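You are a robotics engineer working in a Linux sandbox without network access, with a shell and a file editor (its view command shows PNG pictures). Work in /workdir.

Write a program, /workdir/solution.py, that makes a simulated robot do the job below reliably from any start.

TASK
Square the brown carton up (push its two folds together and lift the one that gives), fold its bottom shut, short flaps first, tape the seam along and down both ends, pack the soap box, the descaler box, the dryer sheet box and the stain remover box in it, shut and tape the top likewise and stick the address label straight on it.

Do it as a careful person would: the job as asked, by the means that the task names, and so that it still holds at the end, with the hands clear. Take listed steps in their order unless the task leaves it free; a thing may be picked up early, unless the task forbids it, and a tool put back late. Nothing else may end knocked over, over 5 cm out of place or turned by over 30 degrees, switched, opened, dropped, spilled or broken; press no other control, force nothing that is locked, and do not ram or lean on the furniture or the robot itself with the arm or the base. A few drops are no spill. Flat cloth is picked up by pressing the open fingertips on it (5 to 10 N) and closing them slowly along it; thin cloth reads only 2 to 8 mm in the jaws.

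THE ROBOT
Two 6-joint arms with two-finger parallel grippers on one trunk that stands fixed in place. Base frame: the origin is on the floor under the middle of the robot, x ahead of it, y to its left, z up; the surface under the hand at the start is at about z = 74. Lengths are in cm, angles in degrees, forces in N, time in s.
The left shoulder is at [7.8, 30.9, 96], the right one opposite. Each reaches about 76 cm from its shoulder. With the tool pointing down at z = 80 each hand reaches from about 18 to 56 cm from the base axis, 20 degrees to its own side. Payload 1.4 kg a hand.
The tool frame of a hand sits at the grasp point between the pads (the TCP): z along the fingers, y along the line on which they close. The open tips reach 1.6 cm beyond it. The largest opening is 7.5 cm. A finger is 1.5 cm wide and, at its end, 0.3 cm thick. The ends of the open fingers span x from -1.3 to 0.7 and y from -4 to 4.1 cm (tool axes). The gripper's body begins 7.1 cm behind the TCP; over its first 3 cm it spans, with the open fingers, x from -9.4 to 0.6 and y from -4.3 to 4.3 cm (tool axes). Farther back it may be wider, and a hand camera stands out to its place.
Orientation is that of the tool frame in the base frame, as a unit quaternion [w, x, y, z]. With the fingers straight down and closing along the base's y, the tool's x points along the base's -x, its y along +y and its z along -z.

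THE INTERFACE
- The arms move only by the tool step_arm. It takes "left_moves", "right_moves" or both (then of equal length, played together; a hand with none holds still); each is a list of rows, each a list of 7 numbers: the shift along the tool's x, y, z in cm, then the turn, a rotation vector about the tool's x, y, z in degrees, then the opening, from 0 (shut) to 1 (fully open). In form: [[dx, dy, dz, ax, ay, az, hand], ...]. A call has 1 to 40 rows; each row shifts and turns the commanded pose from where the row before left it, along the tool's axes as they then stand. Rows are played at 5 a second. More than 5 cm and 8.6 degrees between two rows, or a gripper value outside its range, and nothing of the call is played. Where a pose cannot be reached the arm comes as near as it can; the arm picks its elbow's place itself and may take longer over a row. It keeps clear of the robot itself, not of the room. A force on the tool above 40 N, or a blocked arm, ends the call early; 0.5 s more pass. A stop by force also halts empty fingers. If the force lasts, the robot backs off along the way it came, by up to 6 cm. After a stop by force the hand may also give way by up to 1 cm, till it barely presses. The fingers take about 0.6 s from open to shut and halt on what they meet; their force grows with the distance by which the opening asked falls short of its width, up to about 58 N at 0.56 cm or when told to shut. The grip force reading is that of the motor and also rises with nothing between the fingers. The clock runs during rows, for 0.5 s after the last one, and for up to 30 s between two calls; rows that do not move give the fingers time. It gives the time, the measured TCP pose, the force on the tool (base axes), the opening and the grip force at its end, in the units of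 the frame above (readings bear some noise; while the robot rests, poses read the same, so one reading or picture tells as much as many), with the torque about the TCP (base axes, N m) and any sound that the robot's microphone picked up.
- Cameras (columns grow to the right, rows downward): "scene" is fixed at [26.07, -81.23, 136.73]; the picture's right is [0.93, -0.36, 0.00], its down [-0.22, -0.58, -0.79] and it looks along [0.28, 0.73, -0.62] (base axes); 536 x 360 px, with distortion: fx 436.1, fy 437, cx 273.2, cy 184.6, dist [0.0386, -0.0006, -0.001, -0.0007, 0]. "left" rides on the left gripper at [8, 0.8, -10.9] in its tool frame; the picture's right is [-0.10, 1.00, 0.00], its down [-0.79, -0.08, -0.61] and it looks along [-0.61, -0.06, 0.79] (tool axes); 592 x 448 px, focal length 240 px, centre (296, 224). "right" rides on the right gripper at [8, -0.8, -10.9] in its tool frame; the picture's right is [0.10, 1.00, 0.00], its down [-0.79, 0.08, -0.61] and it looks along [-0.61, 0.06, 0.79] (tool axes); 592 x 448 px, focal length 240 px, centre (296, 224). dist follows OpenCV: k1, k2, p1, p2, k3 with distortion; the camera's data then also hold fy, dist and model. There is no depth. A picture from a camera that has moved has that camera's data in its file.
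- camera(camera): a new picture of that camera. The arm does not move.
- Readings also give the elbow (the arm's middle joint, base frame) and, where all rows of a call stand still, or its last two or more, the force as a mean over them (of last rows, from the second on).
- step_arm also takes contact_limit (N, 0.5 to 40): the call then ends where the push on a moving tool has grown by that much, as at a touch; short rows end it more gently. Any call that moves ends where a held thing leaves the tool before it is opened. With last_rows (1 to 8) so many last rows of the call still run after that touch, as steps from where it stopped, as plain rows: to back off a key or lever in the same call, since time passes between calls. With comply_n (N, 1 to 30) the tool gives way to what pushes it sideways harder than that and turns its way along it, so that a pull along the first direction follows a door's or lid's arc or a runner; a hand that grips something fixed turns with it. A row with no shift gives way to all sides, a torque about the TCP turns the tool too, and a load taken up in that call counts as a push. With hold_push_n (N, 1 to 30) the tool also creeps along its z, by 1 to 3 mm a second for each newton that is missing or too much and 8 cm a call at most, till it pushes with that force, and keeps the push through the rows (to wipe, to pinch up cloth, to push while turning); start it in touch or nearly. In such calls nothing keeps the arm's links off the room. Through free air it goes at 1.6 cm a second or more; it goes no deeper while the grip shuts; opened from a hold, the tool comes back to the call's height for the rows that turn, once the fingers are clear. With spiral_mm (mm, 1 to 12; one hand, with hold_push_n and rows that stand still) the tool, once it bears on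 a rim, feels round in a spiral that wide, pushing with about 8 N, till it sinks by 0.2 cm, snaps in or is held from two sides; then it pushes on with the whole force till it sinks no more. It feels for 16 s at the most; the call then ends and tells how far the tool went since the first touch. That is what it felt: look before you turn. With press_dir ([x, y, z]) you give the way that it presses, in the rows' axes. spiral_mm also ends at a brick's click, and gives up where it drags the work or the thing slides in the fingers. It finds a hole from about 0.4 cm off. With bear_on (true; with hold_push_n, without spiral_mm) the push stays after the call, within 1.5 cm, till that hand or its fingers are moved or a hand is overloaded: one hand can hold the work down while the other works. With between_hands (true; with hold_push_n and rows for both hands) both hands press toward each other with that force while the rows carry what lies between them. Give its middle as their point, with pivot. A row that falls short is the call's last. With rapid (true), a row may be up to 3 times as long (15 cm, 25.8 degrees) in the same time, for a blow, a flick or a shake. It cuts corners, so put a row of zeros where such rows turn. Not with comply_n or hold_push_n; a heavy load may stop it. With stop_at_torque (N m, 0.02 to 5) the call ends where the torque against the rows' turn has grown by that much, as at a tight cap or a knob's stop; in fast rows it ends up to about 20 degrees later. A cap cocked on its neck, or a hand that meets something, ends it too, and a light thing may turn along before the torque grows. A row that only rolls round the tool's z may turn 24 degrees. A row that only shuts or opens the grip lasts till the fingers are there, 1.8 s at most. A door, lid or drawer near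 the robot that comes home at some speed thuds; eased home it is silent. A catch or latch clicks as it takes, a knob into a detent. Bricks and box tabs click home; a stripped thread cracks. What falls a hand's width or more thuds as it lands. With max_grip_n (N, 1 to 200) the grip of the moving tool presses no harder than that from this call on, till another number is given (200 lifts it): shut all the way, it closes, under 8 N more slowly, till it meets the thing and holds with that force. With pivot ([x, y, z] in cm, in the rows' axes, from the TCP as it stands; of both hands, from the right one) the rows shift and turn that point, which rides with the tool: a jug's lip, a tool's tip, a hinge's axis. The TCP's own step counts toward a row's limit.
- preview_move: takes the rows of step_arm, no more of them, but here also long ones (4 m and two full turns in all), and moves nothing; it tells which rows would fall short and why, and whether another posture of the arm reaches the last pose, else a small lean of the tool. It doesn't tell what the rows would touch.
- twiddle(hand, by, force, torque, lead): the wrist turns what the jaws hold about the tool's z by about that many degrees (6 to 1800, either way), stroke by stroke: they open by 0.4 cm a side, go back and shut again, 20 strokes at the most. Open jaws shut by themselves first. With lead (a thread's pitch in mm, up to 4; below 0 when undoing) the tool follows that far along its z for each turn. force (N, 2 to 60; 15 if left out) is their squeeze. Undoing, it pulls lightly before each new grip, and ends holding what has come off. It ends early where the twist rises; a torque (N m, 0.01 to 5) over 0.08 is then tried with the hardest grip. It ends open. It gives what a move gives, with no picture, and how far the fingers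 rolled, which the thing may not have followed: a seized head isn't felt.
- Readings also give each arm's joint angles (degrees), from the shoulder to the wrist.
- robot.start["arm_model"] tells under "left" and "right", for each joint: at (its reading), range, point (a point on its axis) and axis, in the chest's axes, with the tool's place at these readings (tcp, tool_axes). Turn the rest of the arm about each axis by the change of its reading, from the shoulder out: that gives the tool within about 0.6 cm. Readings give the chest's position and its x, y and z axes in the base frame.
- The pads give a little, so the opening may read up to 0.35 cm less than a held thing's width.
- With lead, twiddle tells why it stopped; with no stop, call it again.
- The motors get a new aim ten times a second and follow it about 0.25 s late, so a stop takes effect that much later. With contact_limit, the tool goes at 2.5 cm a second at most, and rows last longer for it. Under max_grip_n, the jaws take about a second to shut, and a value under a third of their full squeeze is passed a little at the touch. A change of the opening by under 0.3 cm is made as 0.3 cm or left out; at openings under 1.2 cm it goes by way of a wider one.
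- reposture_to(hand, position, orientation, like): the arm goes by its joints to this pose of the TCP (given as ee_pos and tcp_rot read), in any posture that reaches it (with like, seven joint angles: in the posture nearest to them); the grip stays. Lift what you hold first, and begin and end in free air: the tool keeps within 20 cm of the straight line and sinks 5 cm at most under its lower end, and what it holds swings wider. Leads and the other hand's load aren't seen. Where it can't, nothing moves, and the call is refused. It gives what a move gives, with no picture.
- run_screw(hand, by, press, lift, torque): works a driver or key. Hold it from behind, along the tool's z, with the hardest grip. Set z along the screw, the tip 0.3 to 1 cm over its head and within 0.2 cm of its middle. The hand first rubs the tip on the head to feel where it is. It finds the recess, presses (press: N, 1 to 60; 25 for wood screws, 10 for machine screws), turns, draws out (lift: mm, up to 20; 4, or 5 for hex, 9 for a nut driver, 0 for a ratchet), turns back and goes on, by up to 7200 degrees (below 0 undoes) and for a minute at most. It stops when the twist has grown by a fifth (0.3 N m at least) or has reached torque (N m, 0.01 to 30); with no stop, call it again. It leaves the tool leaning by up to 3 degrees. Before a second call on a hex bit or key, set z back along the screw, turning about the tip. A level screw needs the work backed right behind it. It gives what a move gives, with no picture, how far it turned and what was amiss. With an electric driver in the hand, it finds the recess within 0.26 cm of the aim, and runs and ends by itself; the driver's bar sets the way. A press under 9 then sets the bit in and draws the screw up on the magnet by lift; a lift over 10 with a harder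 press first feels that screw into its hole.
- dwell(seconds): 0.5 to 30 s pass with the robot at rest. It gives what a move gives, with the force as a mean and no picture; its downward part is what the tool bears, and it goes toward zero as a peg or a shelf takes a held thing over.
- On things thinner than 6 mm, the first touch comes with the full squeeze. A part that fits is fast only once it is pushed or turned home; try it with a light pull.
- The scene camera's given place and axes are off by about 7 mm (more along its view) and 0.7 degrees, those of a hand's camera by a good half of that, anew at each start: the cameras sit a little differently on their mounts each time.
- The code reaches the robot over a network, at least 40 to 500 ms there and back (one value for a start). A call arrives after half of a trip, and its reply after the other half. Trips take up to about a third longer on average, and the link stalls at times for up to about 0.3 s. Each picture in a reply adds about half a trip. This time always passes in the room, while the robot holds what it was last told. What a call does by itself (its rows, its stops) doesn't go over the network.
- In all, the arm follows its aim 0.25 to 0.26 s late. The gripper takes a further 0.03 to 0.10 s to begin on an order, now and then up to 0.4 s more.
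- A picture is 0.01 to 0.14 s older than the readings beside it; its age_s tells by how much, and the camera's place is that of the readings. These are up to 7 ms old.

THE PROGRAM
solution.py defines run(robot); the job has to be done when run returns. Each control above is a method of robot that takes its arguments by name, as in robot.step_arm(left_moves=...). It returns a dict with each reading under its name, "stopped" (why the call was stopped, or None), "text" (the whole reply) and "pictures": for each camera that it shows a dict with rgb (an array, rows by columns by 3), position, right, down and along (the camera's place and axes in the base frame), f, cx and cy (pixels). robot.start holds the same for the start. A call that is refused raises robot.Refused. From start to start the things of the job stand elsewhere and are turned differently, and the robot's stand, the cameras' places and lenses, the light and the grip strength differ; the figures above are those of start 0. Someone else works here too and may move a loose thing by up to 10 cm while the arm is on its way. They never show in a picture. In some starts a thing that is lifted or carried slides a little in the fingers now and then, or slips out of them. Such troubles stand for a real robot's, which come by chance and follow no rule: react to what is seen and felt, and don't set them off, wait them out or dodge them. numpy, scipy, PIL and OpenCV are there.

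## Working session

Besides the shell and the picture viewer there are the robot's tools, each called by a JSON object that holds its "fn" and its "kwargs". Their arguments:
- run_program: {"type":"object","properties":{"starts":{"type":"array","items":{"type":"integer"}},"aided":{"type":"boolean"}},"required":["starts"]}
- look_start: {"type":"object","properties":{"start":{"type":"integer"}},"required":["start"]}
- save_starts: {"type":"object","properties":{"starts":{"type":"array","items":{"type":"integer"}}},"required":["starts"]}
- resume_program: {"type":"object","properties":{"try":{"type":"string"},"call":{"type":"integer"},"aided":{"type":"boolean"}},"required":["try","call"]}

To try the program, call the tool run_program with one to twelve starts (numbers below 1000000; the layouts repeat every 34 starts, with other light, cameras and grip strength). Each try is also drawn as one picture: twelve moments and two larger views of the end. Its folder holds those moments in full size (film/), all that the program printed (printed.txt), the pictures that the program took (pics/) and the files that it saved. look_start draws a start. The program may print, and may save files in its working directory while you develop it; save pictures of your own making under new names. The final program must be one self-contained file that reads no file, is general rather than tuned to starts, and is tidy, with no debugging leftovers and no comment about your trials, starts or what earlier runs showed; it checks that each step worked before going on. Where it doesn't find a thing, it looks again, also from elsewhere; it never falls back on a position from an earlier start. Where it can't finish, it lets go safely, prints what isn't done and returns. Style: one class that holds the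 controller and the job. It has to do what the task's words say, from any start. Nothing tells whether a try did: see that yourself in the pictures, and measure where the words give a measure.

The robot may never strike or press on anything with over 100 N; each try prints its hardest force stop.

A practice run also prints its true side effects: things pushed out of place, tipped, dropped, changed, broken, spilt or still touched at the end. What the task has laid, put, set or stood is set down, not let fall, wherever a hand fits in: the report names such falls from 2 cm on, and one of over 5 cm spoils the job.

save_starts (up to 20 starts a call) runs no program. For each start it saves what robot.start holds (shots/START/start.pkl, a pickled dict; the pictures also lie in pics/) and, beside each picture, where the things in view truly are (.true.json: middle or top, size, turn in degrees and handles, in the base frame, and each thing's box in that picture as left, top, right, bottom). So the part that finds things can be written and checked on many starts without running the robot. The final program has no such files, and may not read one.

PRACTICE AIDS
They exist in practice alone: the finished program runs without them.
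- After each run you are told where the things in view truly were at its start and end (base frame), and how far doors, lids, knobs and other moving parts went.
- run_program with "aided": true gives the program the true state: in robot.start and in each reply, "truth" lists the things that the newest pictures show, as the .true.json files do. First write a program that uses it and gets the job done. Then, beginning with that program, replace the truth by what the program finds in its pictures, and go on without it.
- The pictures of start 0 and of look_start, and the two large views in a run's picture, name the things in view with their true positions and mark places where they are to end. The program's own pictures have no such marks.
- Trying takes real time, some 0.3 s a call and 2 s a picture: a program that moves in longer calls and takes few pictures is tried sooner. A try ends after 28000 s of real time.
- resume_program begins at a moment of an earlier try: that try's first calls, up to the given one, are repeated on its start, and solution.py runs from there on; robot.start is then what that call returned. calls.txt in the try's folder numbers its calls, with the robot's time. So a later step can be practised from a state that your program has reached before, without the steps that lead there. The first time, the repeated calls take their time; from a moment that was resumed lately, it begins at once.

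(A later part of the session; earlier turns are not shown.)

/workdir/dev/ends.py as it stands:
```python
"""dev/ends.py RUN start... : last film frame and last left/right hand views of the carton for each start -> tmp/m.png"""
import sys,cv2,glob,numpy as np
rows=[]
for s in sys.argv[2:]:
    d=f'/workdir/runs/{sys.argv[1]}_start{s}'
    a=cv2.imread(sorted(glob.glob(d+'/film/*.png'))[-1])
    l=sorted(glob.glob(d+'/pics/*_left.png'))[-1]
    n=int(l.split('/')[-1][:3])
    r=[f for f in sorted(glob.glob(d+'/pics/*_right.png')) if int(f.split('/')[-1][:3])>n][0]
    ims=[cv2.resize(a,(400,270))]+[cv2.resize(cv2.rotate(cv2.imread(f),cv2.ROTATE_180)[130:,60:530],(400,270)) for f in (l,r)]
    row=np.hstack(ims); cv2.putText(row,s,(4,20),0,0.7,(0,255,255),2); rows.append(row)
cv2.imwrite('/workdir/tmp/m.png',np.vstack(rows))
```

{"fn": "run_program", "kwargs": {"starts": [2024,2025,2026,2027,2028,2029,2030,2031,2032,2033,2034,2035]}}

```text
start 2024: the program ran to its end; ended at 1230 s after 575 calls; force stops 0; side effects: none; picture: runs/121_start2024/film.png
truly, at the start (base frame, cm): brown carton middle [42.3, -4.7, 74.2], turned -80.0 degrees; soap box middle [47.8, 17.3, 75.6], turned 61.0 degrees; brown carton inside top [37.9, -5.5, 81.8], turned -80.0 degrees; descaler box middle [39.7, 28.0, 76.1], turned -88.0 degrees; dryer sheet box middle [64.6, 5.1, 75.8], turned -11.0 degrees; stain remover box middle [66.8, -7.3, 75.8], turned -59.0 degrees; address label middle [61.8, 23.3, 81.5], turned -114.0 degrees; brown carton front bottom flap middle [33.6, -6.3, 74.2], turned to 0.0 degrees (shut 90.0, open 0.0); brown carton left bottom flap middle [33.4, -3.2, 74.8], turned to 0.0 degrees (shut 90.0, open 0.0); brown carton back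 bottom flap middle [36.2, -21.0, 75.1], turned to 0.0 degrees (shut 90.0, open 0.0); brown carton left wall middle [41.8, -1.7, 74.8], turned to 2.0 degrees (shut 90.0, open 0.0); brown carton back wall middle [45.0, -19.4, 75.1], turned to 178.0 degrees (shut 90.0, open 0.0); brown carton left top flap middle [50.1, -0.2, 74.8], turned to 0.0 degrees (shut 90.0, open 0.0); brown carton front top flap middle [51.0, -3.1, 74.2], turned to 0.0 degrees (shut 90.0, open 0.0); pump housing middle [42.5, 51.0, 77.2], turned -90.0 degrees; brown carton back top flap middle [53.7, -17.8, 75.1], turned to 0.0 degrees (shut 90.0, open 0.0)
truly, at the end (base frame, cm): brown carton middle [48.9, -15.3, 79.2], turned -53.0 degrees; address label middle [40.7, -22.0, 84.5], turned -143.0 degrees; brown carton back wall middle [36.7, -24.6, 79.2], turned to 90.3 degrees (shut 90.0, open 0.0); brown carton back top flap middle [39.8, -22.3, 84.3], turned to 90.2 degrees (shut 90.0, open 0.0); brown carton right wall middle [49.3, -28.5, 79.2], turned to 89.7 degrees (shut 90.0, open 0.0)
truly, parts that move: brown carton front bottom flap turns from 90 (shut) to 0 (open) degrees: 0 at the start, -1 to 90.3 on the way, 90.1 at the end; brown carton left bottom flap turns from 90 (shut) to 0 (open) degrees: 0 at the start, -0.1 to 127.6 on the way, 89.9 at the end; brown carton back bottom flap turns from 90 (shut) to 0 (open) degrees: 0 at the start, -2.3 to 90.3 on the way, 90.1 at the end; brown carton left wall turns from 90 (shut) to 0 (open) degrees: 2 at the start, 2 to 135 on the way, 89.7 at the end; brown carton back wall turns from 90 (shut) to 0 (open) degrees: 178 at the start, 45 to 178 on the way, 90.3 at the end; brown carton left top flap turns from 90 (shut)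 to 0 (open) degrees: 0 at the start, -0.1 to 130.1 on the way, 89.9 at the end; brown carton front top flap turns from 90 (shut) to 0 (open) degrees: 0 at the start, -1.9 to 90.3 on the way, 90.2 at the end; brown carton back top flap turns from 90 (shut) to 0 (open) degrees: 0 at the start, -5 to 90.3 on the way, 90.2 at the end
The carton is packed, taped and labelled.

start 2025: the program ran to its end; ended at 1193 s after 612 calls; force stops 0; side effects: none; picture: runs/121_start2025/film.png
truly, at the start (base frame, cm): brown carton middle [52.4, -16.5, 74.2], turned -90.0 degrees; soap box middle [41.3, 1.0, 75.6], turned 145.0 degrees; brown carton inside top [47.9, -16.5, 81.8], turned -90.0 degrees; descaler box middle [46.7, 18.7, 76.1], turned -14.0 degrees; dryer sheet box middle [51.3, 6.1, 75.8], turned -77.0 degrees; stain remover box middle [71.2, -18.5, 75.8], turned -30.0 degrees; address label middle [66.9, 10.5, 81.5], turned -90.0 degrees; pump housing middle [47.5, 41.0, 77.2], turned -90.0 degrees; pump gasket middle [54.9, 61.0, 81.3], turned -90.0 degrees; brown carton right bottom flap middle [43.9, -34.5, 74.4], turned to -0.0 degrees (shut 90.0, open 0.0); brown carton back bottom flap middle [43.5, -31.5, 75.1], turned to 0.0 degrees (shut 90.0, open 0.0); scrap tray middle [59.4, 42.0, 75.2], turned -90.0 degrees; brown carton back wall middle [52.4, -31.5, 75.1], turned to 178.0 degrees (shut 90.0, open 0.0); red tape gun middle [57.3, -56.1, 76.9], turned 10.0 degrees
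truly, at the end (base frame, cm): brown carton middle [47.9, -15.2, 79.2], turned -51.0 degrees; address label middle [39.9, -22.1, 84.5], turned -141.0 degrees; pump housing middle [47.5, 41.0, 77.2], turned -90.0 degrees; pump gasket middle [54.9, 61.0, 81.3], turned -90.0 degrees; brown carton back wall middle [36.0, -24.9, 79.2], turned to 89.9 degrees (shut 90.0, open 0.0); brown carton back top flap middle [38.9, -22.5, 84.3], turned to 90.2 degrees (shut 90.0, open 0.0); brown carton right wall middle [48.7, -28.3, 79.2], turned to 90.1 degrees (shut 90.0, open 0.0); scrap tray middle [59.4, 42.0, 75.2], turned -90.0 degrees; red tape gun middle [55.7, -56.3, 76.9], turned 10.0 degrees
truly, parts that move: brown carton right bottom flap turns from 90 (shut) to 0 (open) degrees: -0 at the start, -0.2 to 122.5 on the way, 89.7 at the end; brown carton back bottom flap turns from 90 (shut) to 0 (open) degrees: 0 at the start, -2 to 90.3 on the way, 90 at the end; brown carton back wall turns from 90 (shut) to 0 (open) degrees: 178 at the start, 45 to 178 on the way, 89.9 at the end; brown carton front bottom flap turns from 90 (shut) to 0 (open) degrees: 0 at the start, -1.2 to 90.3 on the way, 90.1 at the end; brown carton left bottom flap turns from 90 (shut) to 0 (open) degrees: 0 at the start, 0 to 122.8 on the way, 89.8 at the end; brown carton left wall turns from 90 (shut) to 0 (open) degrees: 2 at the start, 2 to 135 on the way, 90.1 at the end; brown carton left top flap turns from 90 (shut) to 0 (open) degrees: 0 at the start, 0 to 127 on the way, 89.9 at the end; brown carton front top flap turns from 90 (shut) to 0 (open) degrees: 0 at the start, -2.2 to 90.3 on the way, 90.2 at the end
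The carton is packed, taped and labelled.

start 2026: the program ran to its end; ended at 1383 s after 615 calls; force stops 0; side effects: none; picture: runs/121_start2026/film.png
truly, at the start (base frame, cm): brown carton middle [43.0, -24.9, 74.2], turned -98.0 degrees; soap box middle [33.8, -4.4, 75.6], turned -31.0 degrees; brown carton inside top [38.6, -24.3, 81.8], turned -98.0 degrees; descaler box middle [33.6, 15.4, 76.1], turned 103.0 degrees; dryer sheet box middle [48.1, 2.7, 75.8], turned 94.0 degrees; stain remover box middle [61.2, -13.8, 75.8], turned 135.0 degrees; address label middle [58.6, 8.4, 81.5], turned -81.0 degrees; brown carton left bottom flap middle [35.0, -20.8, 74.8], turned to 0.0 degrees (shut 90.0, open 0.0); brown carton front bottom flap middle [34.2, -23.7, 74.2], turned to 0.0 degrees (shut 90.0, open 0.0); brown carton left wall middle [43.5, -21.9, 74.8], turned to 2.0 degrees (shut 90.0, open 0.0); pump housing middle [37.5, 36.0, 77.2], turned -90.0 degrees; brown carton back bottom flap middle [32.2, -38.6, 75.1], turned to 0.0 degrees (shut 90.0, open 0.0); brown carton left top flap middle [51.9, -23.1, 74.8], turned to 0.0 degrees (shut 90.0, open 0.0); brown carton back wall middle [41.0, -39.8, 75.1], turned to 178.0 degrees (shut 90.0, open 0.0); pump gasket middle [44.9, 56.0, 81.3], turned -90.0 degrees; brown carton front top flap middle [51.9, -26.1, 74.2], turned to 0.0 degrees (shut 90.0, open 0.0)
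truly, at the end (base frame, cm): brown carton middle [49.3, -15.0, 79.2], turned -51.0 degrees; address label middle [41.4, -21.8, 84.5], turned -142.0 degrees; pump housing middle [37.5, 36.0, 77.2], turned -90.0 degrees; scrap tray middle [49.4, 37.0, 75.2], turned -90.0 degrees; brown carton back wall middle [37.3, -24.6, 79.2], turned to 89.7 degrees (shut 90.0, open 0.0); brown carton back top flap middle [40.2, -22.2, 84.3], turned to 90.2 degrees (shut 90.0, open 0.0); red tape gun middle [52.5, -59.5, 76.9], turned 4.0 degrees; brown carton right wall middle [50.0, -28.2, 79.2], turned to 90.3 degrees (shut 90.0, open 0.0)
truly, parts that move: brown carton left bottom flap turns from 90 (shut) to 0 (open) degrees: 0 at the start, -0.1 to 125.6 on the way, 89.8 at the end; brown carton front bottom flap turns from 90 (shut) to 0 (open) degrees: 0 at the start, -0.2 to 90.3 on the way, 90.1 at the end; brown carton left wall turns from 90 (shut) to 0 (open) degrees: 2 at the start, 2 to 135 on the way, 90.3 at the end; brown carton back bottom flap turns from 90 (shut) to 0 (open) degrees: 0 at the start, -1.7 to 90.3 on the way, 90 at the end; brown carton left top flap turns from 90 (shut) to 0 (open) degrees: 0 at the start, 0 to 130 on the way, 89.9 at the end; brown carton back wall turns from 90 (shut) to 0 (open) degrees: 178 at the start, 45 to 178 on the way, 89.7 at the end; brown carton front top flap turns from 90 (shut) to 0 (open) degrees: 0 at the start, -1.9 to 90.3 on the way, 90.2 at the end; brown carton back top flap turns from 90 (shut) to 0 (open) degrees: 0 at the start, -2.7 to 90.3 on the way, 90.2 at the end
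The carton is packed, taped and labelled.

start 2027: the program ran to its end; ended at 1131 s after 595 calls; force stops 0; side effects: none; picture: runs/121_start2027/film.png
truly, at the start (base frame, cm): brown carton middle [44.6, -15.5, 74.2], turned -82.0 degrees; soap box middle [35.9, 7.8, 75.6], turned -7.0 degrees; brown carton inside top [40.1, -16.2, 81.8], turned -82.0 degrees; descaler box middle [34.5, 21.1, 76.1], turned 41.0 degrees; dryer sheet box middle [48.4, 4.4, 75.8], turned -70.0 degrees; stain remover box middle [47.5, 17.2, 75.8], turned 136.0 degrees; address label middle [60.0, 10.4, 81.5], turned -76.0 degrees; brown carton left bottom flap middle [35.7, -13.7, 74.8], turned to 0.0 degrees (shut 90.0, open 0.0); brown carton front bottom flap middle [35.8, -16.8, 74.2], turned to 0.0 degrees (shut 90.0, open 0.0); brown carton left wall middle [44.1, -12.6, 74.8], turned to 2.0 degrees (shut 90.0, open 0.0); brown carton back bottom flap middle [37.8, -31.6, 75.1], turned to 0.0 degrees (shut 90.0, open 0.0); brown carton back wall middle [46.6, -30.4, 75.1], turned to 178.0 degrees (shut 90.0, open 0.0); brown carton right bottom flap middle [38.6, -34.5, 74.4], turned to -0.0 degrees (shut 90.0, open 0.0); brown carton right wall middle [47.0, -33.4, 74.4], turned to 2.0 degrees (shut 90.0, open 0.0); brown carton left top flap middle [52.6, -11.4, 74.8], turned to 0.0 degrees (shut 90.0, open 0.0); brown carton front top flap middle [53.4, -14.3, 74.2], turned to 0.0 degrees (shut 90.0, open 0.0)
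truly, at the end (base frame, cm): brown carton middle [45.6, -15.0, 79.2], turned -51.0 degrees; address label middle [38.1, -22.6, 84.5], turned -142.0 degrees; pump housing middle [37.5, 41.0, 77.2], turned -90.0 degrees; pump gasket middle [44.9, 61.0, 81.3], turned -90.0 degrees; scrap tray middle [49.4, 42.0, 75.2], turned -90.0 degrees; red tape gun middle [48.7, -53.8, 76.9], turned 25.0 degrees; brown carton back wall middle [33.8, -24.9, 79.2], turned to 90.8 degrees (shut 90.0, open 0.0); brown carton back top flap middle [36.8, -22.5, 84.3], turned to 90.2 degrees (shut 90.0, open 0.0); brown carton right top flap middle [44.0, -25.3, 83.9], turned to 89.9 degrees (shut 90.0, open 0.0); brown carton right wall middle [46.4, -28.3, 79.2], turned to 89.2 degrees (shut 90.0, open 0.0); brown carton left top flap middle [35.4, -14.6, 83.9], turned to 89.9 degrees (shut 90.0, open 0.0); brown carton front top flap middle [42.7, -17.5, 84.3], turned to 90.2 degrees (shut 90.0, open 0.0)
truly, parts that move: brown carton left bottom flap turns from 90 (shut) to 0 (open) degrees: 0 at the start, -0.1 to 124.1 on the way, 89.7 at the end; brown carton front bottom flap turns from 90 (shut) to 0 (open) degrees: 0 at the start, -0.1 to 90.3 on the way, 90 at the end; brown carton left wall turns from 90 (shut) to 0 (open) degrees: 2 at the start, 2 to 135 on the way, 89.2 at the end; brown carton back bottom flap turns from 90 (shut) to 0 (open) degrees: 0 at the start, -1.5 to 90.3 on the way, 90 at the end; brown carton back wall turns from 90 (shut) to 0 (open) degrees: 178 at the start, 45 to 178 on the way, 90.8 at the end; brown carton right bottom flap turns from 90 (shut) to 0 (open) degrees: -0 at the start, -0 to 113.5 on the way, 89.8 at the end; brown carton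 right wall turns from 90 (shut) to 0 (open) degrees: 2 at the start, 2 to 135 on the way, 89.2 at the end; brown carton left top flap turns from 90 (shut) to 0 (open) degrees: 0 at the start, -0.6 to 130 on the way, 89.9 at the end
The carton is packed, taped and labelled.

start 2028: the program ran to its end; ended at 1309 s after 593 calls; force stops 0; side effects: none; picture: runs/121_start2028/film.png
truly, at the start (base frame, cm): brown carton middle [49.8, -14.7, 74.2], turned -87.0 degrees; soap box middle [40.0, 23.3, 75.6], turned -100.0 degrees; brown carton inside top [45.4, -14.9, 81.8], turned -87.0 degrees; descaler box middle [56.0, 4.8, 76.1], turned 112.0 degrees; dryer sheet box middle [42.9, 5.3, 75.8], turned 142.0 degrees; stain remover box middle [68.8, -19.2, 75.8], turned -118.0 degrees; address label middle [72.8, 7.4, 81.5], turned -65.0 degrees; brown carton left bottom flap middle [41.2, -12.0, 74.8], turned to 0.0 degrees (shut 90.0, open 0.0); brown carton front bottom flap middle [41.0, -15.1, 74.2], turned to 0.0 degrees (shut 90.0, open 0.0); brown carton left wall middle [49.7, -11.6, 74.8], turned to 2.0 degrees (shut 90.0, open 0.0); brown carton back bottom flap middle [41.6, -30.0, 75.1], turned to 0.0 degrees (shut 90.0, open 0.0); brown carton right bottom flap middle [42.2, -33.0, 74.4], turned to -0.0 degrees (shut 90.0, open 0.0); brown carton back wall middle [50.5, -29.6, 75.1], turned to 178.0 degrees (shut 90.0, open 0.0); pump housing middle [47.5, 41.0, 77.2], turned -90.0 degrees; brown carton left top flap middle [58.2, -11.3, 74.8], turned to 0.0 degrees (shut 90.0, open 0.0); brown carton right wall middle [50.6, -32.7, 74.4], turned to 2.0 degrees (shut 90.0, open 0.0)
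truly, at the end (base frame, cm): brown carton middle [49.9, -15.5, 79.2], turned -54.0 degrees; address label middle [41.4, -21.6, 84.5], turned -145.0 degrees; pump housing middle [47.5, 41.0, 77.2], turned -90.0 degrees; pump gasket middle [54.9, 61.0, 81.3], turned -90.0 degrees; brown carton back wall middle [37.4, -24.5, 79.2], turned to 89.6 degrees (shut 90.0, open 0.0); brown carton back top flap middle [40.5, -22.2, 84.3], turned to 90.2 degrees (shut 90.0, open 0.0); brown carton right top flap middle [47.7, -25.5, 83.9], turned to 89.9 degrees (shut 90.0, open 0.0); scrap tray middle [59.4, 42.0, 75.2], turned -90.0 degrees; brown carton right wall middle [49.9, -28.6, 79.2], turned to 90.4 degrees (shut 90.0, open 0.0)
truly, parts that move: brown carton left bottom flap turns from 90 (shut) to 0 (open) degrees: 0 at the start, -0.1 to 129.7 on the way, 89.7 at the end; brown carton front bottom flap turns from 90 (shut) to 0 (open) degrees: 0 at the start, -0.9 to 90.3 on the way, 90 at the end; brown carton left wall turns from 90 (shut) to 0 (open) degrees: 2 at the start, 2 to 135 on the way, 90.4 at the end; brown carton back bottom flap turns from 90 (shut) to 0 (open) degrees: 0 at the start, -2.1 to 90 on the way, 90 at the end; brown carton right bottom flap turns from 90 (shut) to 0 (open) degrees: -0 at the start, -0 to 121.6 on the way, 89.7 at the end; brown carton back wall turns from 90 (shut) to 0 (open) degrees: 178 at the start, 45 to 178 on the way, 89.6 at the end; brown carton left top flap turns from 90 (shut) to 0 (open) degrees: 0 at the start, -1.5 to 127.4 on the way, 89.9 at the end; brown carton right wall turns from 90 (shut) to 0 (open) degrees: 2 at the start, 2 to 135 on the way, 90.4 at the end
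The carton is packed, taped and labelled.

start 2029: the program ran to its end; ended at 1153 s after 610 calls; force stops 0; side effects: none; picture: runs/121_start2029/film.png
truly, at the start (base frame, cm): soap box middle [31.3, -5.0, 75.6], turned 165.0 degrees; brown carton inside top [32.9, -21.5, 81.8], turned -90.0 degrees; descaler box middle [31.8, 10.8, 76.1], turned 104.0 degrees; dryer sheet box middle [42.6, -5.5, 75.8], turned 162.0 degrees; stain remover box middle [55.6, -12.2, 75.8], turned 167.0 degrees; address label middle [51.9, 5.5, 81.5], turned -90.0 degrees; pump housing middle [32.5, 36.0, 77.2], turned -90.0 degrees; brown carton left bottom flap middle [28.9, -18.5, 74.8], turned to 0.0 degrees (shut 90.0, open 0.0); brown carton front bottom flap middle [28.5, -21.5, 74.2], turned to 0.0 degrees (shut 90.0, open 0.0); brown carton left wall middle [37.4, -18.5, 74.8], turned to 2.0 degrees (shut 90.0, open 0.0); pump gasket middle [39.9, 56.0, 81.3], turned -90.0 degrees; brown carton back bottom flap middle [28.5, -36.5, 75.1], turned to 0.0 degrees (shut 90.0, open 0.0); brown carton back wall middle [37.4, -36.5, 75.1], turned to 178.0 degrees (shut 90.0, open 0.0); scrap tray middle [44.4, 37.0, 75.2], turned -90.0 degrees; brown carton left top flap middle [45.9, -18.5, 74.8], turned to 0.0 degrees (shut 90.0, open 0.0); brown carton right bottom flap middle [28.9, -39.5, 74.4], turned to -0.0 degrees (shut 90.0, open 0.0)
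truly, at the end (base frame, cm): brown carton middle [46.2, -14.3, 79.2], turned -54.0 degrees; address label middle [37.3, -20.7, 84.5], turned -145.0 degrees; pump gasket middle [39.9, 56.0, 81.3], turned -90.0 degrees; scrap tray middle [44.4, 37.0, 75.2], turned -90.0 degrees; red tape gun middle [41.9, -61.6, 76.9], turned 10.0 degrees; brown carton back wall middle [33.9, -23.5, 79.2], turned to 90.4 degrees (shut 90.0, open 0.0); brown carton back top flap middle [36.9, -21.2, 84.3], turned to 90.2 degrees (shut 90.0, open 0.0); brown carton right top flap middle [44.1, -24.4, 83.9], turned to 89.9 degrees (shut 90.0, open 0.0); brown carton right wall middle [46.3, -27.5, 79.2], turned to 89.6 degrees (shut 90.0, open 0.0)
truly, parts that move: brown carton left bottom flap turns from 90 (shut) to 0 (open) degrees: 0 at the start, -0.1 to 124.4 on the way, 89.7 at the end; brown carton front bottom flap turns from 90 (shut) to 0 (open) degrees: 0 at the start, -0.9 to 90.3 on the way, 90.1 at the end; brown carton left wall turns from 90 (shut) to 0 (open) degrees: 2 at the start, 2 to 135 on the way, 89.6 at the end; brown carton back bottom flap turns from 90 (shut) to 0 (open) degrees: 0 at the start, -2.5 to 90.3 on the way, 90 at the end; brown carton back wall turns from 90 (shut) to 0 (open) degrees: 178 at the start, 45 to 178 on the way, 90.4 at the end; brown carton left top flap turns from 90 (shut) to 0 (open) degrees: 0 at the start, -1.5 to 130 on the way, 89.9 at the end; brown carton right bottom flap turns from 90 (shut) to 0 (open) degrees: -0 at the start, -0 to 120.1 on the way, 89.8 at the end; brown carton right wall turns from 90 (shut) to 0 (open) degrees: 2 at the start, 2 to 135 on the way, 89.6 at the end
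The carton is packed, taped and labelled.

start 2030: the program ran to its end; ended at 1464 s after 749 calls; force stops 0; side effects: none; picture: runs/121_start2030/film.png
truly, at the start (base frame, cm): brown carton middle [39.8, -2.9, 74.2], turned -80.0 degrees; soap box middle [32.9, 14.8, 75.6], turned 18.0 degrees; brown carton inside top [35.4, -3.7, 81.8], turned -80.0 degrees; descaler box middle [34.2, 28.1, 76.1], turned 114.0 degrees; dryer sheet box middle [45.5, 27.6, 75.8], turned -8.0 degrees; stain remover box middle [57.6, 4.1, 75.8], turned -57.0 degrees; address label middle [55.6, 17.8, 81.5], turned -85.0 degrees; brown carton left bottom flap middle [30.9, -1.4, 74.8], turned to 0.0 degrees (shut 90.0, open 0.0); brown carton front bottom flap middle [31.0, -4.4, 74.2], turned to 0.0 degrees (shut 90.0, open 0.0); brown carton back bottom flap middle [33.6, -19.2, 75.1], turned to 0.0 degrees (shut 90.0, open 0.0); brown carton left wall middle [39.3, 0.0, 74.8], turned to 2.0 degrees (shut 90.0, open 0.0); brown carton right bottom flap middle [34.5, -22.1, 74.4], turned to -0.0 degrees (shut 90.0, open 0.0); brown carton back wall middle [42.3, -17.7, 75.1], turned to 178.0 degrees (shut 90.0, open 0.0); label feeder middle [58.2, 18.1, 77.7], turned -85.0 degrees; brown carton right wall middle [42.8, -20.7, 74.4], turned to 2.0 degrees (shut 90.0, open 0.0); brown carton left top flap middle [47.7, 1.5, 74.8], turned to 0.0 degrees (shut 90.0, open 0.0)
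truly, at the end (base frame, cm): brown carton middle [49.7, -13.1, 79.2], turned -48.0 degrees; address label middle [42.1, -20.7, 84.5], turned -140.0 degrees; red tape gun middle [48.9, -38.9, 76.9], turned -2.0 degrees; brown carton back wall middle [38.2, -23.3, 79.2], turned to 89.7 degrees (shut 90.0, open 0.0); brown carton back top flap middle [41.1, -20.7, 84.3], turned to 90.2 degrees (shut 90.0, open 0.0)
truly, parts that move: brown carton left bottom flap turns from 90 (shut) to 0 (open) degrees: 0 at the start, -0.1 to 133.8 on the way, 89.9 at the end; brown carton front bottom flap turns from 90 (shut) to 0 (open) degrees: 0 at the start, -2 to 90.3 on the way, 90 at the end; brown carton back bottom flap turns from 90 (shut) to 0 (open) degrees: 0 at the start, -4 to 90.3 on the way, 90 at the end; brown carton left wall turns from 90 (shut) to 0 (open) degrees: 2 at the start, 2 to 135 on the way, 90.3 at the end; brown carton right bottom flap turns from 90 (shut) to 0 (open) degrees: -0 at the start, -0 to 115.3 on the way, 89.8 at the end; brown carton back wall turns from 90 (shut) to 0 (open) degrees: 178 at the start, 45 to 178 on the way, 89.7 at the end; brown carton right wall turns from 90 (shut) to 0 (open) degrees: 2 at the start, 2 to 135 on the way, 90.3 at the end; brown carton left top flap turns from 90 (shut) to 0 (open) degrees: 0 at the start, -0.1 to 128.8 on the way, 89.9 at the end
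The carton is packed, taped and labelled.

start 2031: the program ran to its end; ended at 1364 s after 676 calls; force stops 0; side effects: none; picture: runs/121_start2031/film.png
truly, at the start (base frame, cm): soap box middle [32.8, 2.1, 75.6], turned 1.0 degrees; brown carton inside top [29.9, -17.9, 81.8], turned -77.0 degrees; descaler box middle [44.7, 21.0, 76.1], turned 69.0 degrees; dryer sheet box middle [45.8, 8.8, 75.8], turned -138.0 degrees; stain remover box middle [60.5, -26.8, 75.8], turned -71.0 degrees; address label middle [58.1, 8.0, 81.5], turned -94.0 degrees; pump housing middle [37.5, 41.0, 77.2], turned -90.0 degrees; brown carton left wall middle [33.5, -13.9, 74.8], turned to 2.0 degrees (shut 90.0, open 0.0); brown carton left bottom flap middle [25.3, -15.9, 74.8], turned to 0.0 degrees (shut 90.0, open 0.0); brown carton front bottom flap middle [25.6, -18.9, 74.2], turned to 0.0 degrees (shut 90.0, open 0.0); brown carton back wall middle [37.7, -31.4, 75.1], turned to 178.0 degrees (shut 90.0, open 0.0); brown carton back bottom flap middle [29.1, -33.5, 75.1], turned to 0.0 degrees (shut 90.0, open 0.0); brown carton left top flap middle [41.8, -12.0, 74.8], turned to 0.0 degrees (shut 90.0, open 0.0); brown carton front top flap middle [42.9, -14.8, 74.2], turned to 0.0 degrees (shut 90.0, open 0.0); brown carton right wall middle [38.4, -34.4, 74.4], turned to 2.0 degrees (shut 90.0, open 0.0); brown carton back top flap middle [46.3, -29.4, 75.1], turned to 0.0 degrees (shut 90.0, open 0.0)
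truly, at the end (base frame, cm): brown carton middle [46.2, -14.9, 79.2], turned -54.0 degrees; address label middle [38.2, -21.0, 84.5], turned -143.0 degrees; pump housing middle [37.5, 41.0, 77.2], turned -90.0 degrees; pump gasket middle [44.9, 61.0, 81.3], turned -90.0 degrees; red tape gun middle [44.2, -60.0, 76.9], turned 8.0 degrees; scrap tray middle [49.4, 42.0, 75.2], turned -90.0 degrees; brown carton back wall middle [34.0, -24.1, 79.2], turned to 90.6 degrees (shut 90.0, open 0.0); brown carton back top flap middle [37.0, -21.8, 84.3], turned to 90.2 degrees (shut 90.0, open 0.0); brown carton right top flap middle [44.2, -25.0, 83.9], turned to 89.9 degrees (shut 90.0, open 0.0); brown carton right wall middle [46.4, -28.1, 79.2], turned to 89.4 degrees (shut 90.0, open 0.0)
truly, parts that move: brown carton left wall turns from 90 (shut) to 0 (open) degrees: 2 at the start, 2 to 135 on the way, 89.4 at the end; brown carton left bottom flap turns from 90 (shut) to 0 (open) degrees: 0 at the start, -0.1 to 124 on the way, 89.7 at the end; brown carton front bottom flap turns from 90 (shut) to 0 (open) degrees: 0 at the start, -0.7 to 90.3 on the way, 90.1 at the end; brown carton back wall turns from 90 (shut) to 0 (open) degrees: 178 at the start, 45 to 178 on the way, 90.6 at the end; brown carton back bottom flap turns from 90 (shut) to 0 (open) degrees: 0 at the start, -1.9 to 90.3 on the way, 90 at the end; brown carton left top flap turns from 90 (shut) to 0 (open) degrees: 0 at the start, -2.3 to 130 on the way, 89.9 at the end; brown carton front top flap turns from 90 (shut) to 0 (open) degrees: 0 at the start, -2 to 90.3 on the way, 90.2 at the end; brown carton right wall turns from 90 (shut) to 0 (open) degrees: 2 at the start, 2 to 135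 on the way, 89.4 at the end
The carton is packed, taped and labelled.

start 2032: the program ran to its end; ended at 1286 s after 573 calls; force stops 0; side effects: none; picture: runs/121_start2032/film.png
truly, at the start (base frame, cm): brown carton middle [42.4, -16.5, 74.2], turned -90.0 degrees; soap box middle [33.6, 18.5, 75.6], turned -46.0 degrees; brown carton inside top [37.9, -16.5, 81.8], turned -90.0 degrees; descaler box middle [53.9, -0.8, 76.1], turned 165.0 degrees; dryer sheet box middle [47.0, 14.9, 75.8], turned 172.0 degrees; stain remover box middle [63.4, -12.4, 75.8], turned -158.0 degrees; address label middle [56.9, 10.5, 81.5], turned -90.0 degrees; pump housing middle [37.5, 41.0, 77.2], turned -90.0 degrees; brown carton left bottom flap middle [33.9, -13.5, 74.8], turned to 0.0 degrees (shut 90.0, open 0.0); brown carton front bottom flap middle [33.5, -16.5, 74.2], turned to 0.0 degrees (shut 90.0, open 0.0); brown carton left wall middle [42.4, -13.5, 74.8], turned to 2.0 degrees (shut 90.0, open 0.0); brown carton back bottom flap middle [33.5, -31.5, 75.1], turned to 0.0 degrees (shut 90.0, open 0.0); brown carton back wall middle [42.4, -31.5, 75.1], turned to 178.0 degrees (shut 90.0, open 0.0); brown carton left top flap middle [50.9, -13.5, 74.8], turned to 0.0 degrees (shut 90.0, open 0.0); brown carton front top flap middle [51.3, -16.5, 74.2], turned to 0.0 degrees (shut 90.0, open 0.0); pump gasket middle [44.9, 61.0, 81.3], turned -90.0 degrees
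truly, at the end (base frame, cm): brown carton middle [47.2, -17.1, 79.2], turned -56.0 degrees; address label middle [38.6, -23.5, 84.5], turned -147.0 degrees; pump housing middle [37.5, 41.0, 77.2], turned -90.0 degrees; pump gasket middle [44.9, 61.0, 81.3], turned -90.0 degrees; red tape gun middle [46.9, -56.5, 76.9], turned 8.0 degrees; brown carton back wall middle [34.5, -25.8, 79.2], turned to 90.3 degrees (shut 90.0, open 0.0); brown carton back top flap middle [37.7, -23.7, 84.3], turned to 90.2 degrees (shut 90.0, open 0.0); brown carton right wall middle [46.9, -30.3, 79.2], turned to 89.7 degrees (shut 90.0, open 0.0)
truly, parts that move: brown carton left bottom flap turns from 90 (shut) to 0 (open) degrees: 0 at the start, -0.1 to 125.4 on the way, 89.8 at the end; brown carton front bottom flap turns from 90 (shut) to 0 (open) degrees: 0 at the start, -1.6 to 90.3 on the way, 90 at the end; brown carton left wall turns from 90 (shut) to 0 (open) degrees: 2 at the start, 2 to 135 on the way, 89.7 at the end; brown carton back bottom flap turns from 90 (shut) to 0 (open) degrees: 0 at the start, -2.5 to 90.3 on the way, 90 at the end; brown carton back wall turns from 90 (shut) to 0 (open) degrees: 178 at the start, 45 to 178 on the way, 90.3 at the end; brown carton left top flap turns from 90 (shut) to 0 (open) degrees: 0 at the start, -0.3 to 130 on the way, 89.9 at the end; brown carton front top flap turns from 90 (shut) to 0 (open) degrees: 0 at the start, -4.2 to 90.3 on the way, 90.2 at the end; brown carton back top flap turns from 90 (shut) to 0 (open) degrees: 0 at the start, -5.8 to 90.3 on the way, 90.2 at the end
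The carton is packed, taped and labelled.

start 2033: the program ran to its end; ended at 1277 s after 630 calls; force stops 0; side effects: none; picture: runs/121_start2033/film.png
truly, at the start (base frame, cm): brown carton middle [44.7, -23.2, 74.2], turned -58.0 degrees; soap box middle [43.2, -2.4, 75.6], turned -86.0 degrees; brown carton inside top [40.9, -25.6, 81.8], turned -58.0 degrees; descaler box middle [49.3, 14.6, 76.1], turned 13.0 degrees; dryer sheet box middle [38.3, 11.1, 75.8], turned 36.0 degrees; stain remover box middle [64.5, -18.6, 75.8], turned -12.0 degrees; address label middle [58.9, 7.6, 81.5], turned -93.0 degrees; brown carton left bottom flap middle [35.9, -25.2, 74.8], turned to 0.0 degrees (shut 90.0, open 0.0); brown carton front bottom flap middle [37.2, -28.0, 74.2], turned to 0.0 degrees (shut 90.0, open 0.0); pump housing middle [42.5, 36.0, 77.2], turned -90.0 degrees; brown carton left wall middle [43.1, -20.7, 74.8], turned to 2.0 degrees (shut 90.0, open 0.0); brown carton back bottom flap middle [45.2, -40.6, 75.1], turned to 0.0 degrees (shut 90.0, open 0.0); brown carton left top flap middle [50.3, -16.1, 74.8], turned to 0.0 degrees (shut 90.0, open 0.0); brown carton front top flap middle [52.2, -18.5, 74.2], turned to 0.0 degrees (shut 90.0, open 0.0); brown carton back wall middle [52.7, -35.9, 75.1], turned to 178.0 degrees (shut 90.0, open 0.0); pump gasket middle [49.9, 56.0, 81.3], turned -90.0 degrees
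truly, at the end (base frame, cm): brown carton middle [49.3, -17.3, 79.2], turned -55.0 degrees; address label middle [40.9, -23.9, 84.5], turned -146.0 degrees; pump housing middle [42.5, 36.0, 77.2], turned -90.0 degrees; pump gasket middle [49.9, 56.0, 81.3], turned -90.0 degrees; brown carton back wall middle [36.7, -26.2, 79.2], turned to 90.0 degrees (shut 90.0, open 0.0); brown carton back top flap middle [39.9, -24.0, 84.3], turned to 90.2 degrees (shut 90.0, open 0.0); scrap tray middle [54.4, 37.0, 75.2], turned -90.0 degrees; red tape gun middle [53.1, -60.3, 76.9], turned -4.0 degrees; brown carton right wall middle [49.2, -30.5, 79.2], turned to 90.0 degrees (shut 90.0, open 0.0)
truly, parts that move: brown carton left bottom flap turns from 90 (shut) to 0 (open) degrees: 0 at the start, -0.1 to 126.8 on the way, 89.8 at the end; brown carton front bottom flap turns from 90 (shut) to 0 (open) degrees: 0 at the start, -1.2 to 90.3 on the way, 90 at the end; brown carton left wall turns from 90 (shut) to 0 (open) degrees: 2 at the start, 2 to 135 on the way, 90 at the end; brown carton back bottom flap turns from 90 (shut) to 0 (open) degrees: 0 at the start, -2.3 to 90.3 on the way, 90.1 at the end; brown carton left top flap turns from 90 (shut) to 0 (open) degrees: 0 at the start, -0.3 to 130 on the way, 89.9 at the end; brown carton front top flap turns from 90 (shut) to 0 (open) degrees: 0 at the start, -1.6 to 90.3 on the way, 90.2 at the end; brown carton back wall turns from 90 (shut) to 0 (open) degrees: 178 at the start, 45 to 178 on the way, 90 at the end; brown carton right bottom flap turns from 90 (shut) to 0 (open) degrees: -0 at the start, -0 to 118 on the way, 89.7 at the end
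The carton is packed, taped and labelled.

start 2034: the program ran to its end; ended at 1095 s after 577 calls; force stops 0; side effects: none; picture: runs/121_start2034/film.png
truly, at the start (base frame, cm): brown carton middle [44.5, -11.5, 74.2], turned -83.0 degrees; soap box middle [58.6, 26.0, 75.6], turned 147.0 degrees; brown carton inside top [40.1, -12.0, 81.8], turned -83.0 degrees; descaler box middle [47.1, 20.3, 76.1], turned -29.0 degrees; dryer sheet box middle [49.1, 10.4, 75.8], turned -10.0 degrees; stain remover box middle [67.3, -3.0, 75.8], turned -79.0 degrees; address label middle [70.3, 17.1, 81.5], turned -111.0 degrees; brown carton left bottom flap middle [35.7, -9.5, 74.8], turned to 0.0 degrees (shut 90.0, open 0.0); brown carton front bottom flap middle [35.7, -12.6, 74.2], turned to 0.0 degrees (shut 90.0, open 0.0); brown carton left wall middle [44.1, -8.5, 74.8], turned to 2.0 degrees (shut 90.0, open 0.0); brown carton back bottom flap middle [37.5, -27.5, 75.1], turned to 0.0 degrees (shut 90.0, open 0.0); brown carton right bottom flap middle [38.3, -30.4, 74.4], turned to -0.0 degrees (shut 90.0, open 0.0); brown carton back wall middle [46.3, -26.4, 75.1], turned to 178.0 degrees (shut 90.0, open 0.0); pump housing middle [47.5, 46.0, 77.2], turned -90.0 degrees; brown carton left top flap middle [52.6, -7.4, 74.8], turned to 0.0 degrees (shut 90.0, open 0.0); brown carton front top flap middle [53.3, -10.4, 74.2], turned to 0.0 degrees (shut 90.0, open 0.0)
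truly, at the end (base frame, cm): brown carton middle [49.5, -14.7, 79.2], turned -51.0 degrees; address label middle [41.4, -21.6, 84.5], turned -142.0 degrees; pump housing middle [47.5, 46.0, 77.2], turned -90.0 degrees; pump gasket middle [54.9, 66.0, 81.3], turned -90.0 degrees; brown carton back wall middle [37.3, -24.2, 79.2], turned to 89.4 degrees (shut 90.0, open 0.0); brown carton back top flap middle [40.3, -21.8, 84.3], turned to 90.2 degrees (shut 90.0, open 0.0); scrap tray middle [59.4, 47.0, 75.2], turned -90.0 degrees; brown carton right top flap middle [47.7, -24.8, 83.9], turned to 89.9 degrees (shut 90.0, open 0.0); brown carton right wall middle [50.1, -27.8, 79.2], turned to 90.6 degrees (shut 90.0, open 0.0); red tape gun middle [56.1, -45.4, 76.9], turned 14.0 degrees
truly, parts that move: brown carton left bottom flap turns from 90 (shut) to 0 (open) degrees: 0 at the start, -0.2 to 125.1 on the way, 89.7 at the end; brown carton front bottom flap turns from 90 (shut) to 0 (open) degrees: 0 at the start, -0.4 to 90.3 on the way, 90 at the end; brown carton left wall turns from 90 (shut) to 0 (open) degrees: 2 at the start, 2 to 135 on the way, 90.6 at the end; brown carton back bottom flap turns from 90 (shut) to 0 (open) degrees: 0 at the start, -2.8 to 90 on the way, 90 at the end; brown carton right bottom flap turns from 90 (shut) to 0 (open) degrees: -0 at the start, -0 to 118.6 on the way, 89.7 at the end; brown carton back wall turns from 90 (shut) to 0 (open) degrees: 178 at the start, 45 to 178 on the way, 89.4 at the end; brown carton left top flap turns from 90 (shut) to 0 (open) degrees: 0 at the start, -1.7 to 127.9 on the way, 89.9 at the end; brown carton front top flap turns from 90 (shut) to 0 (open) degrees: 0 at the start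, -1.5 to 90.3 on the way, 90.2 at the end
The carton is packed, taped and labelled.

start 2035: the program ran to its end; ended at 1491 s after 633 calls; force stops 0; side effects: none; picture: runs/121_start2035/film.png
truly, at the start (base frame, cm): brown carton middle [46.6, -11.2, 74.2], turned -62.0 degrees; soap box middle [48.2, 6.8, 75.6], turned 3.0 degrees; brown carton inside top [42.7, -13.3, 81.8], turned -62.0 degrees; descaler box middle [35.6, 7.1, 76.1], turned -98.0 degrees; dryer sheet box middle [39.1, 17.9, 75.8], turned 86.0 degrees; stain remover box middle [67.1, -6.9, 75.8], turned 49.0 degrees; address label middle [60.4, 11.4, 81.5], turned -118.0 degrees; brown carton left bottom flap middle [37.7, -12.5, 74.8], turned to 0.0 degrees (shut 90.0, open 0.0); brown carton front bottom flap middle [38.8, -15.4, 74.2], turned to 0.0 degrees (shut 90.0, open 0.0); pump housing middle [42.5, 46.0, 77.2], turned -90.0 degrees; brown carton left wall middle [45.2, -8.5, 74.8], turned to 2.0 degrees (shut 90.0, open 0.0); brown carton back bottom flap middle [45.9, -28.6, 75.1], turned to 0.0 degrees (shut 90.0, open 0.0); brown carton back wall middle [53.7, -24.4, 75.1], turned to 178.0 degrees (shut 90.0, open 0.0); pump gasket middle [49.9, 66.0, 81.3], turned -90.0 degrees; brown carton left top flap middle [52.6, -4.5, 74.8], turned to 0.0 degrees (shut 90.0, open 0.0); brown carton front top flap middle [54.4, -6.9, 74.2], turned to 0.0 degrees (shut 90.0, open 0.0)
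truly, at the end (base frame, cm): brown carton middle [46.8, -15.0, 79.2], turned -54.0 degrees; address label middle [38.1, -21.4, 84.5], turned -144.0 degrees; pump housing middle [42.5, 46.0, 77.2], turned -90.0 degrees; pump gasket middle [49.9, 66.0, 81.3], turned -90.0 degrees; scrap tray middle [54.4, 47.0, 75.2], turned -90.0 degrees; brown carton back wall middle [34.4, -24.0, 79.2], turned to 89.9 degrees (shut 90.0, open 0.0); brown carton back top flap middle [37.5, -21.8, 84.3], turned to 90.2 degrees (shut 90.0, open 0.0); brown carton right top flap middle [44.7, -25.1, 83.9], turned to 89.9 degrees (shut 90.0, open 0.0); brown carton right wall middle [46.9, -28.2, 79.2], turned to 90.1 degrees (shut 90.0, open 0.0); red tape gun middle [54.5, -48.6, 76.9], turned 10.0 degrees
truly, parts that move: brown carton left bottom flap turns from 90 (shut) to 0 (open) degrees: 0 at the start, -0.1 to 132.3 on the way, 89.7 at the end; brown carton front bottom flap turns from 90 (shut) to 0 (open) degrees: 0 at the start, -0.9 to 90.3 on the way, 90 at the end; brown carton left wall turns from 90 (shut) to 0 (open) degrees: 2 at the start, 2 to 135 on the way, 90.1 at the end; brown carton back bottom flap turns from 90 (shut) to 0 (open) degrees: 0 at the start, -2.1 to 90.3 on the way, 90.1 at the end; brown carton back wall turns from 90 (shut) to 0 (open) degrees: 178 at the start, 45 to 178 on the way, 89.9 at the end; brown carton left top flap turns from 90 (shut) to 0 (open) degrees: 0 at the start, 0 to 130 on the way, 89.9 at the end; brown carton front top flap turns from 90 (shut) to 0 (open) degrees: 0 at the start, -1.8 to 90.3 on the way, 90.2 at the end; brown carton right bottom flap turns from 90 (shut) to 0 (open) degrees: -0 at the start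, -0 to 116.2 on the way, 89.7 at the end
The carton is packed, taped and labelled.
```

```bash
cd /workdir; cmp solution.py tmp/sol_121.py && cmp solution.py runs/121_start2035/solution.py && echo same; python dev/ends.py 121 2024 2025 2026 2027 2028 2029 && cp tmp/m.png tmp/e121a.png; python dev/ends.py 121 2030 2031 2032 2033 2034 2035 && cp tmp/m.png tmp/e121b.png; for s in runs/121_start20*; do echo $s reposture $(grep -c reposture $s/calls.txt); done; grep -n -E "trace|open\(|pickle|truth|print\(" solution.py
```

```text
same
runs/121_start2024 reposture 0
runs/121_start2025 reposture 0
runs/121_start2026 reposture 0
runs/121_start2027 reposture 0
runs/121_start2028 reposture 0
runs/121_start2029 reposture 0
runs/121_start2030 reposture 0
runs/121_start2031 reposture 4
runs/121_start2032 reposture 0
runs/121_start2033 reposture 2
runs/121_start2034 reposture 0
runs/121_start2035 reposture 0
2271:                print(f'Stopped because {trouble}. Not done: {", ".join(list(job)[index:])}.')
2274:        print('The carton is packed, taped and labelled.')
```

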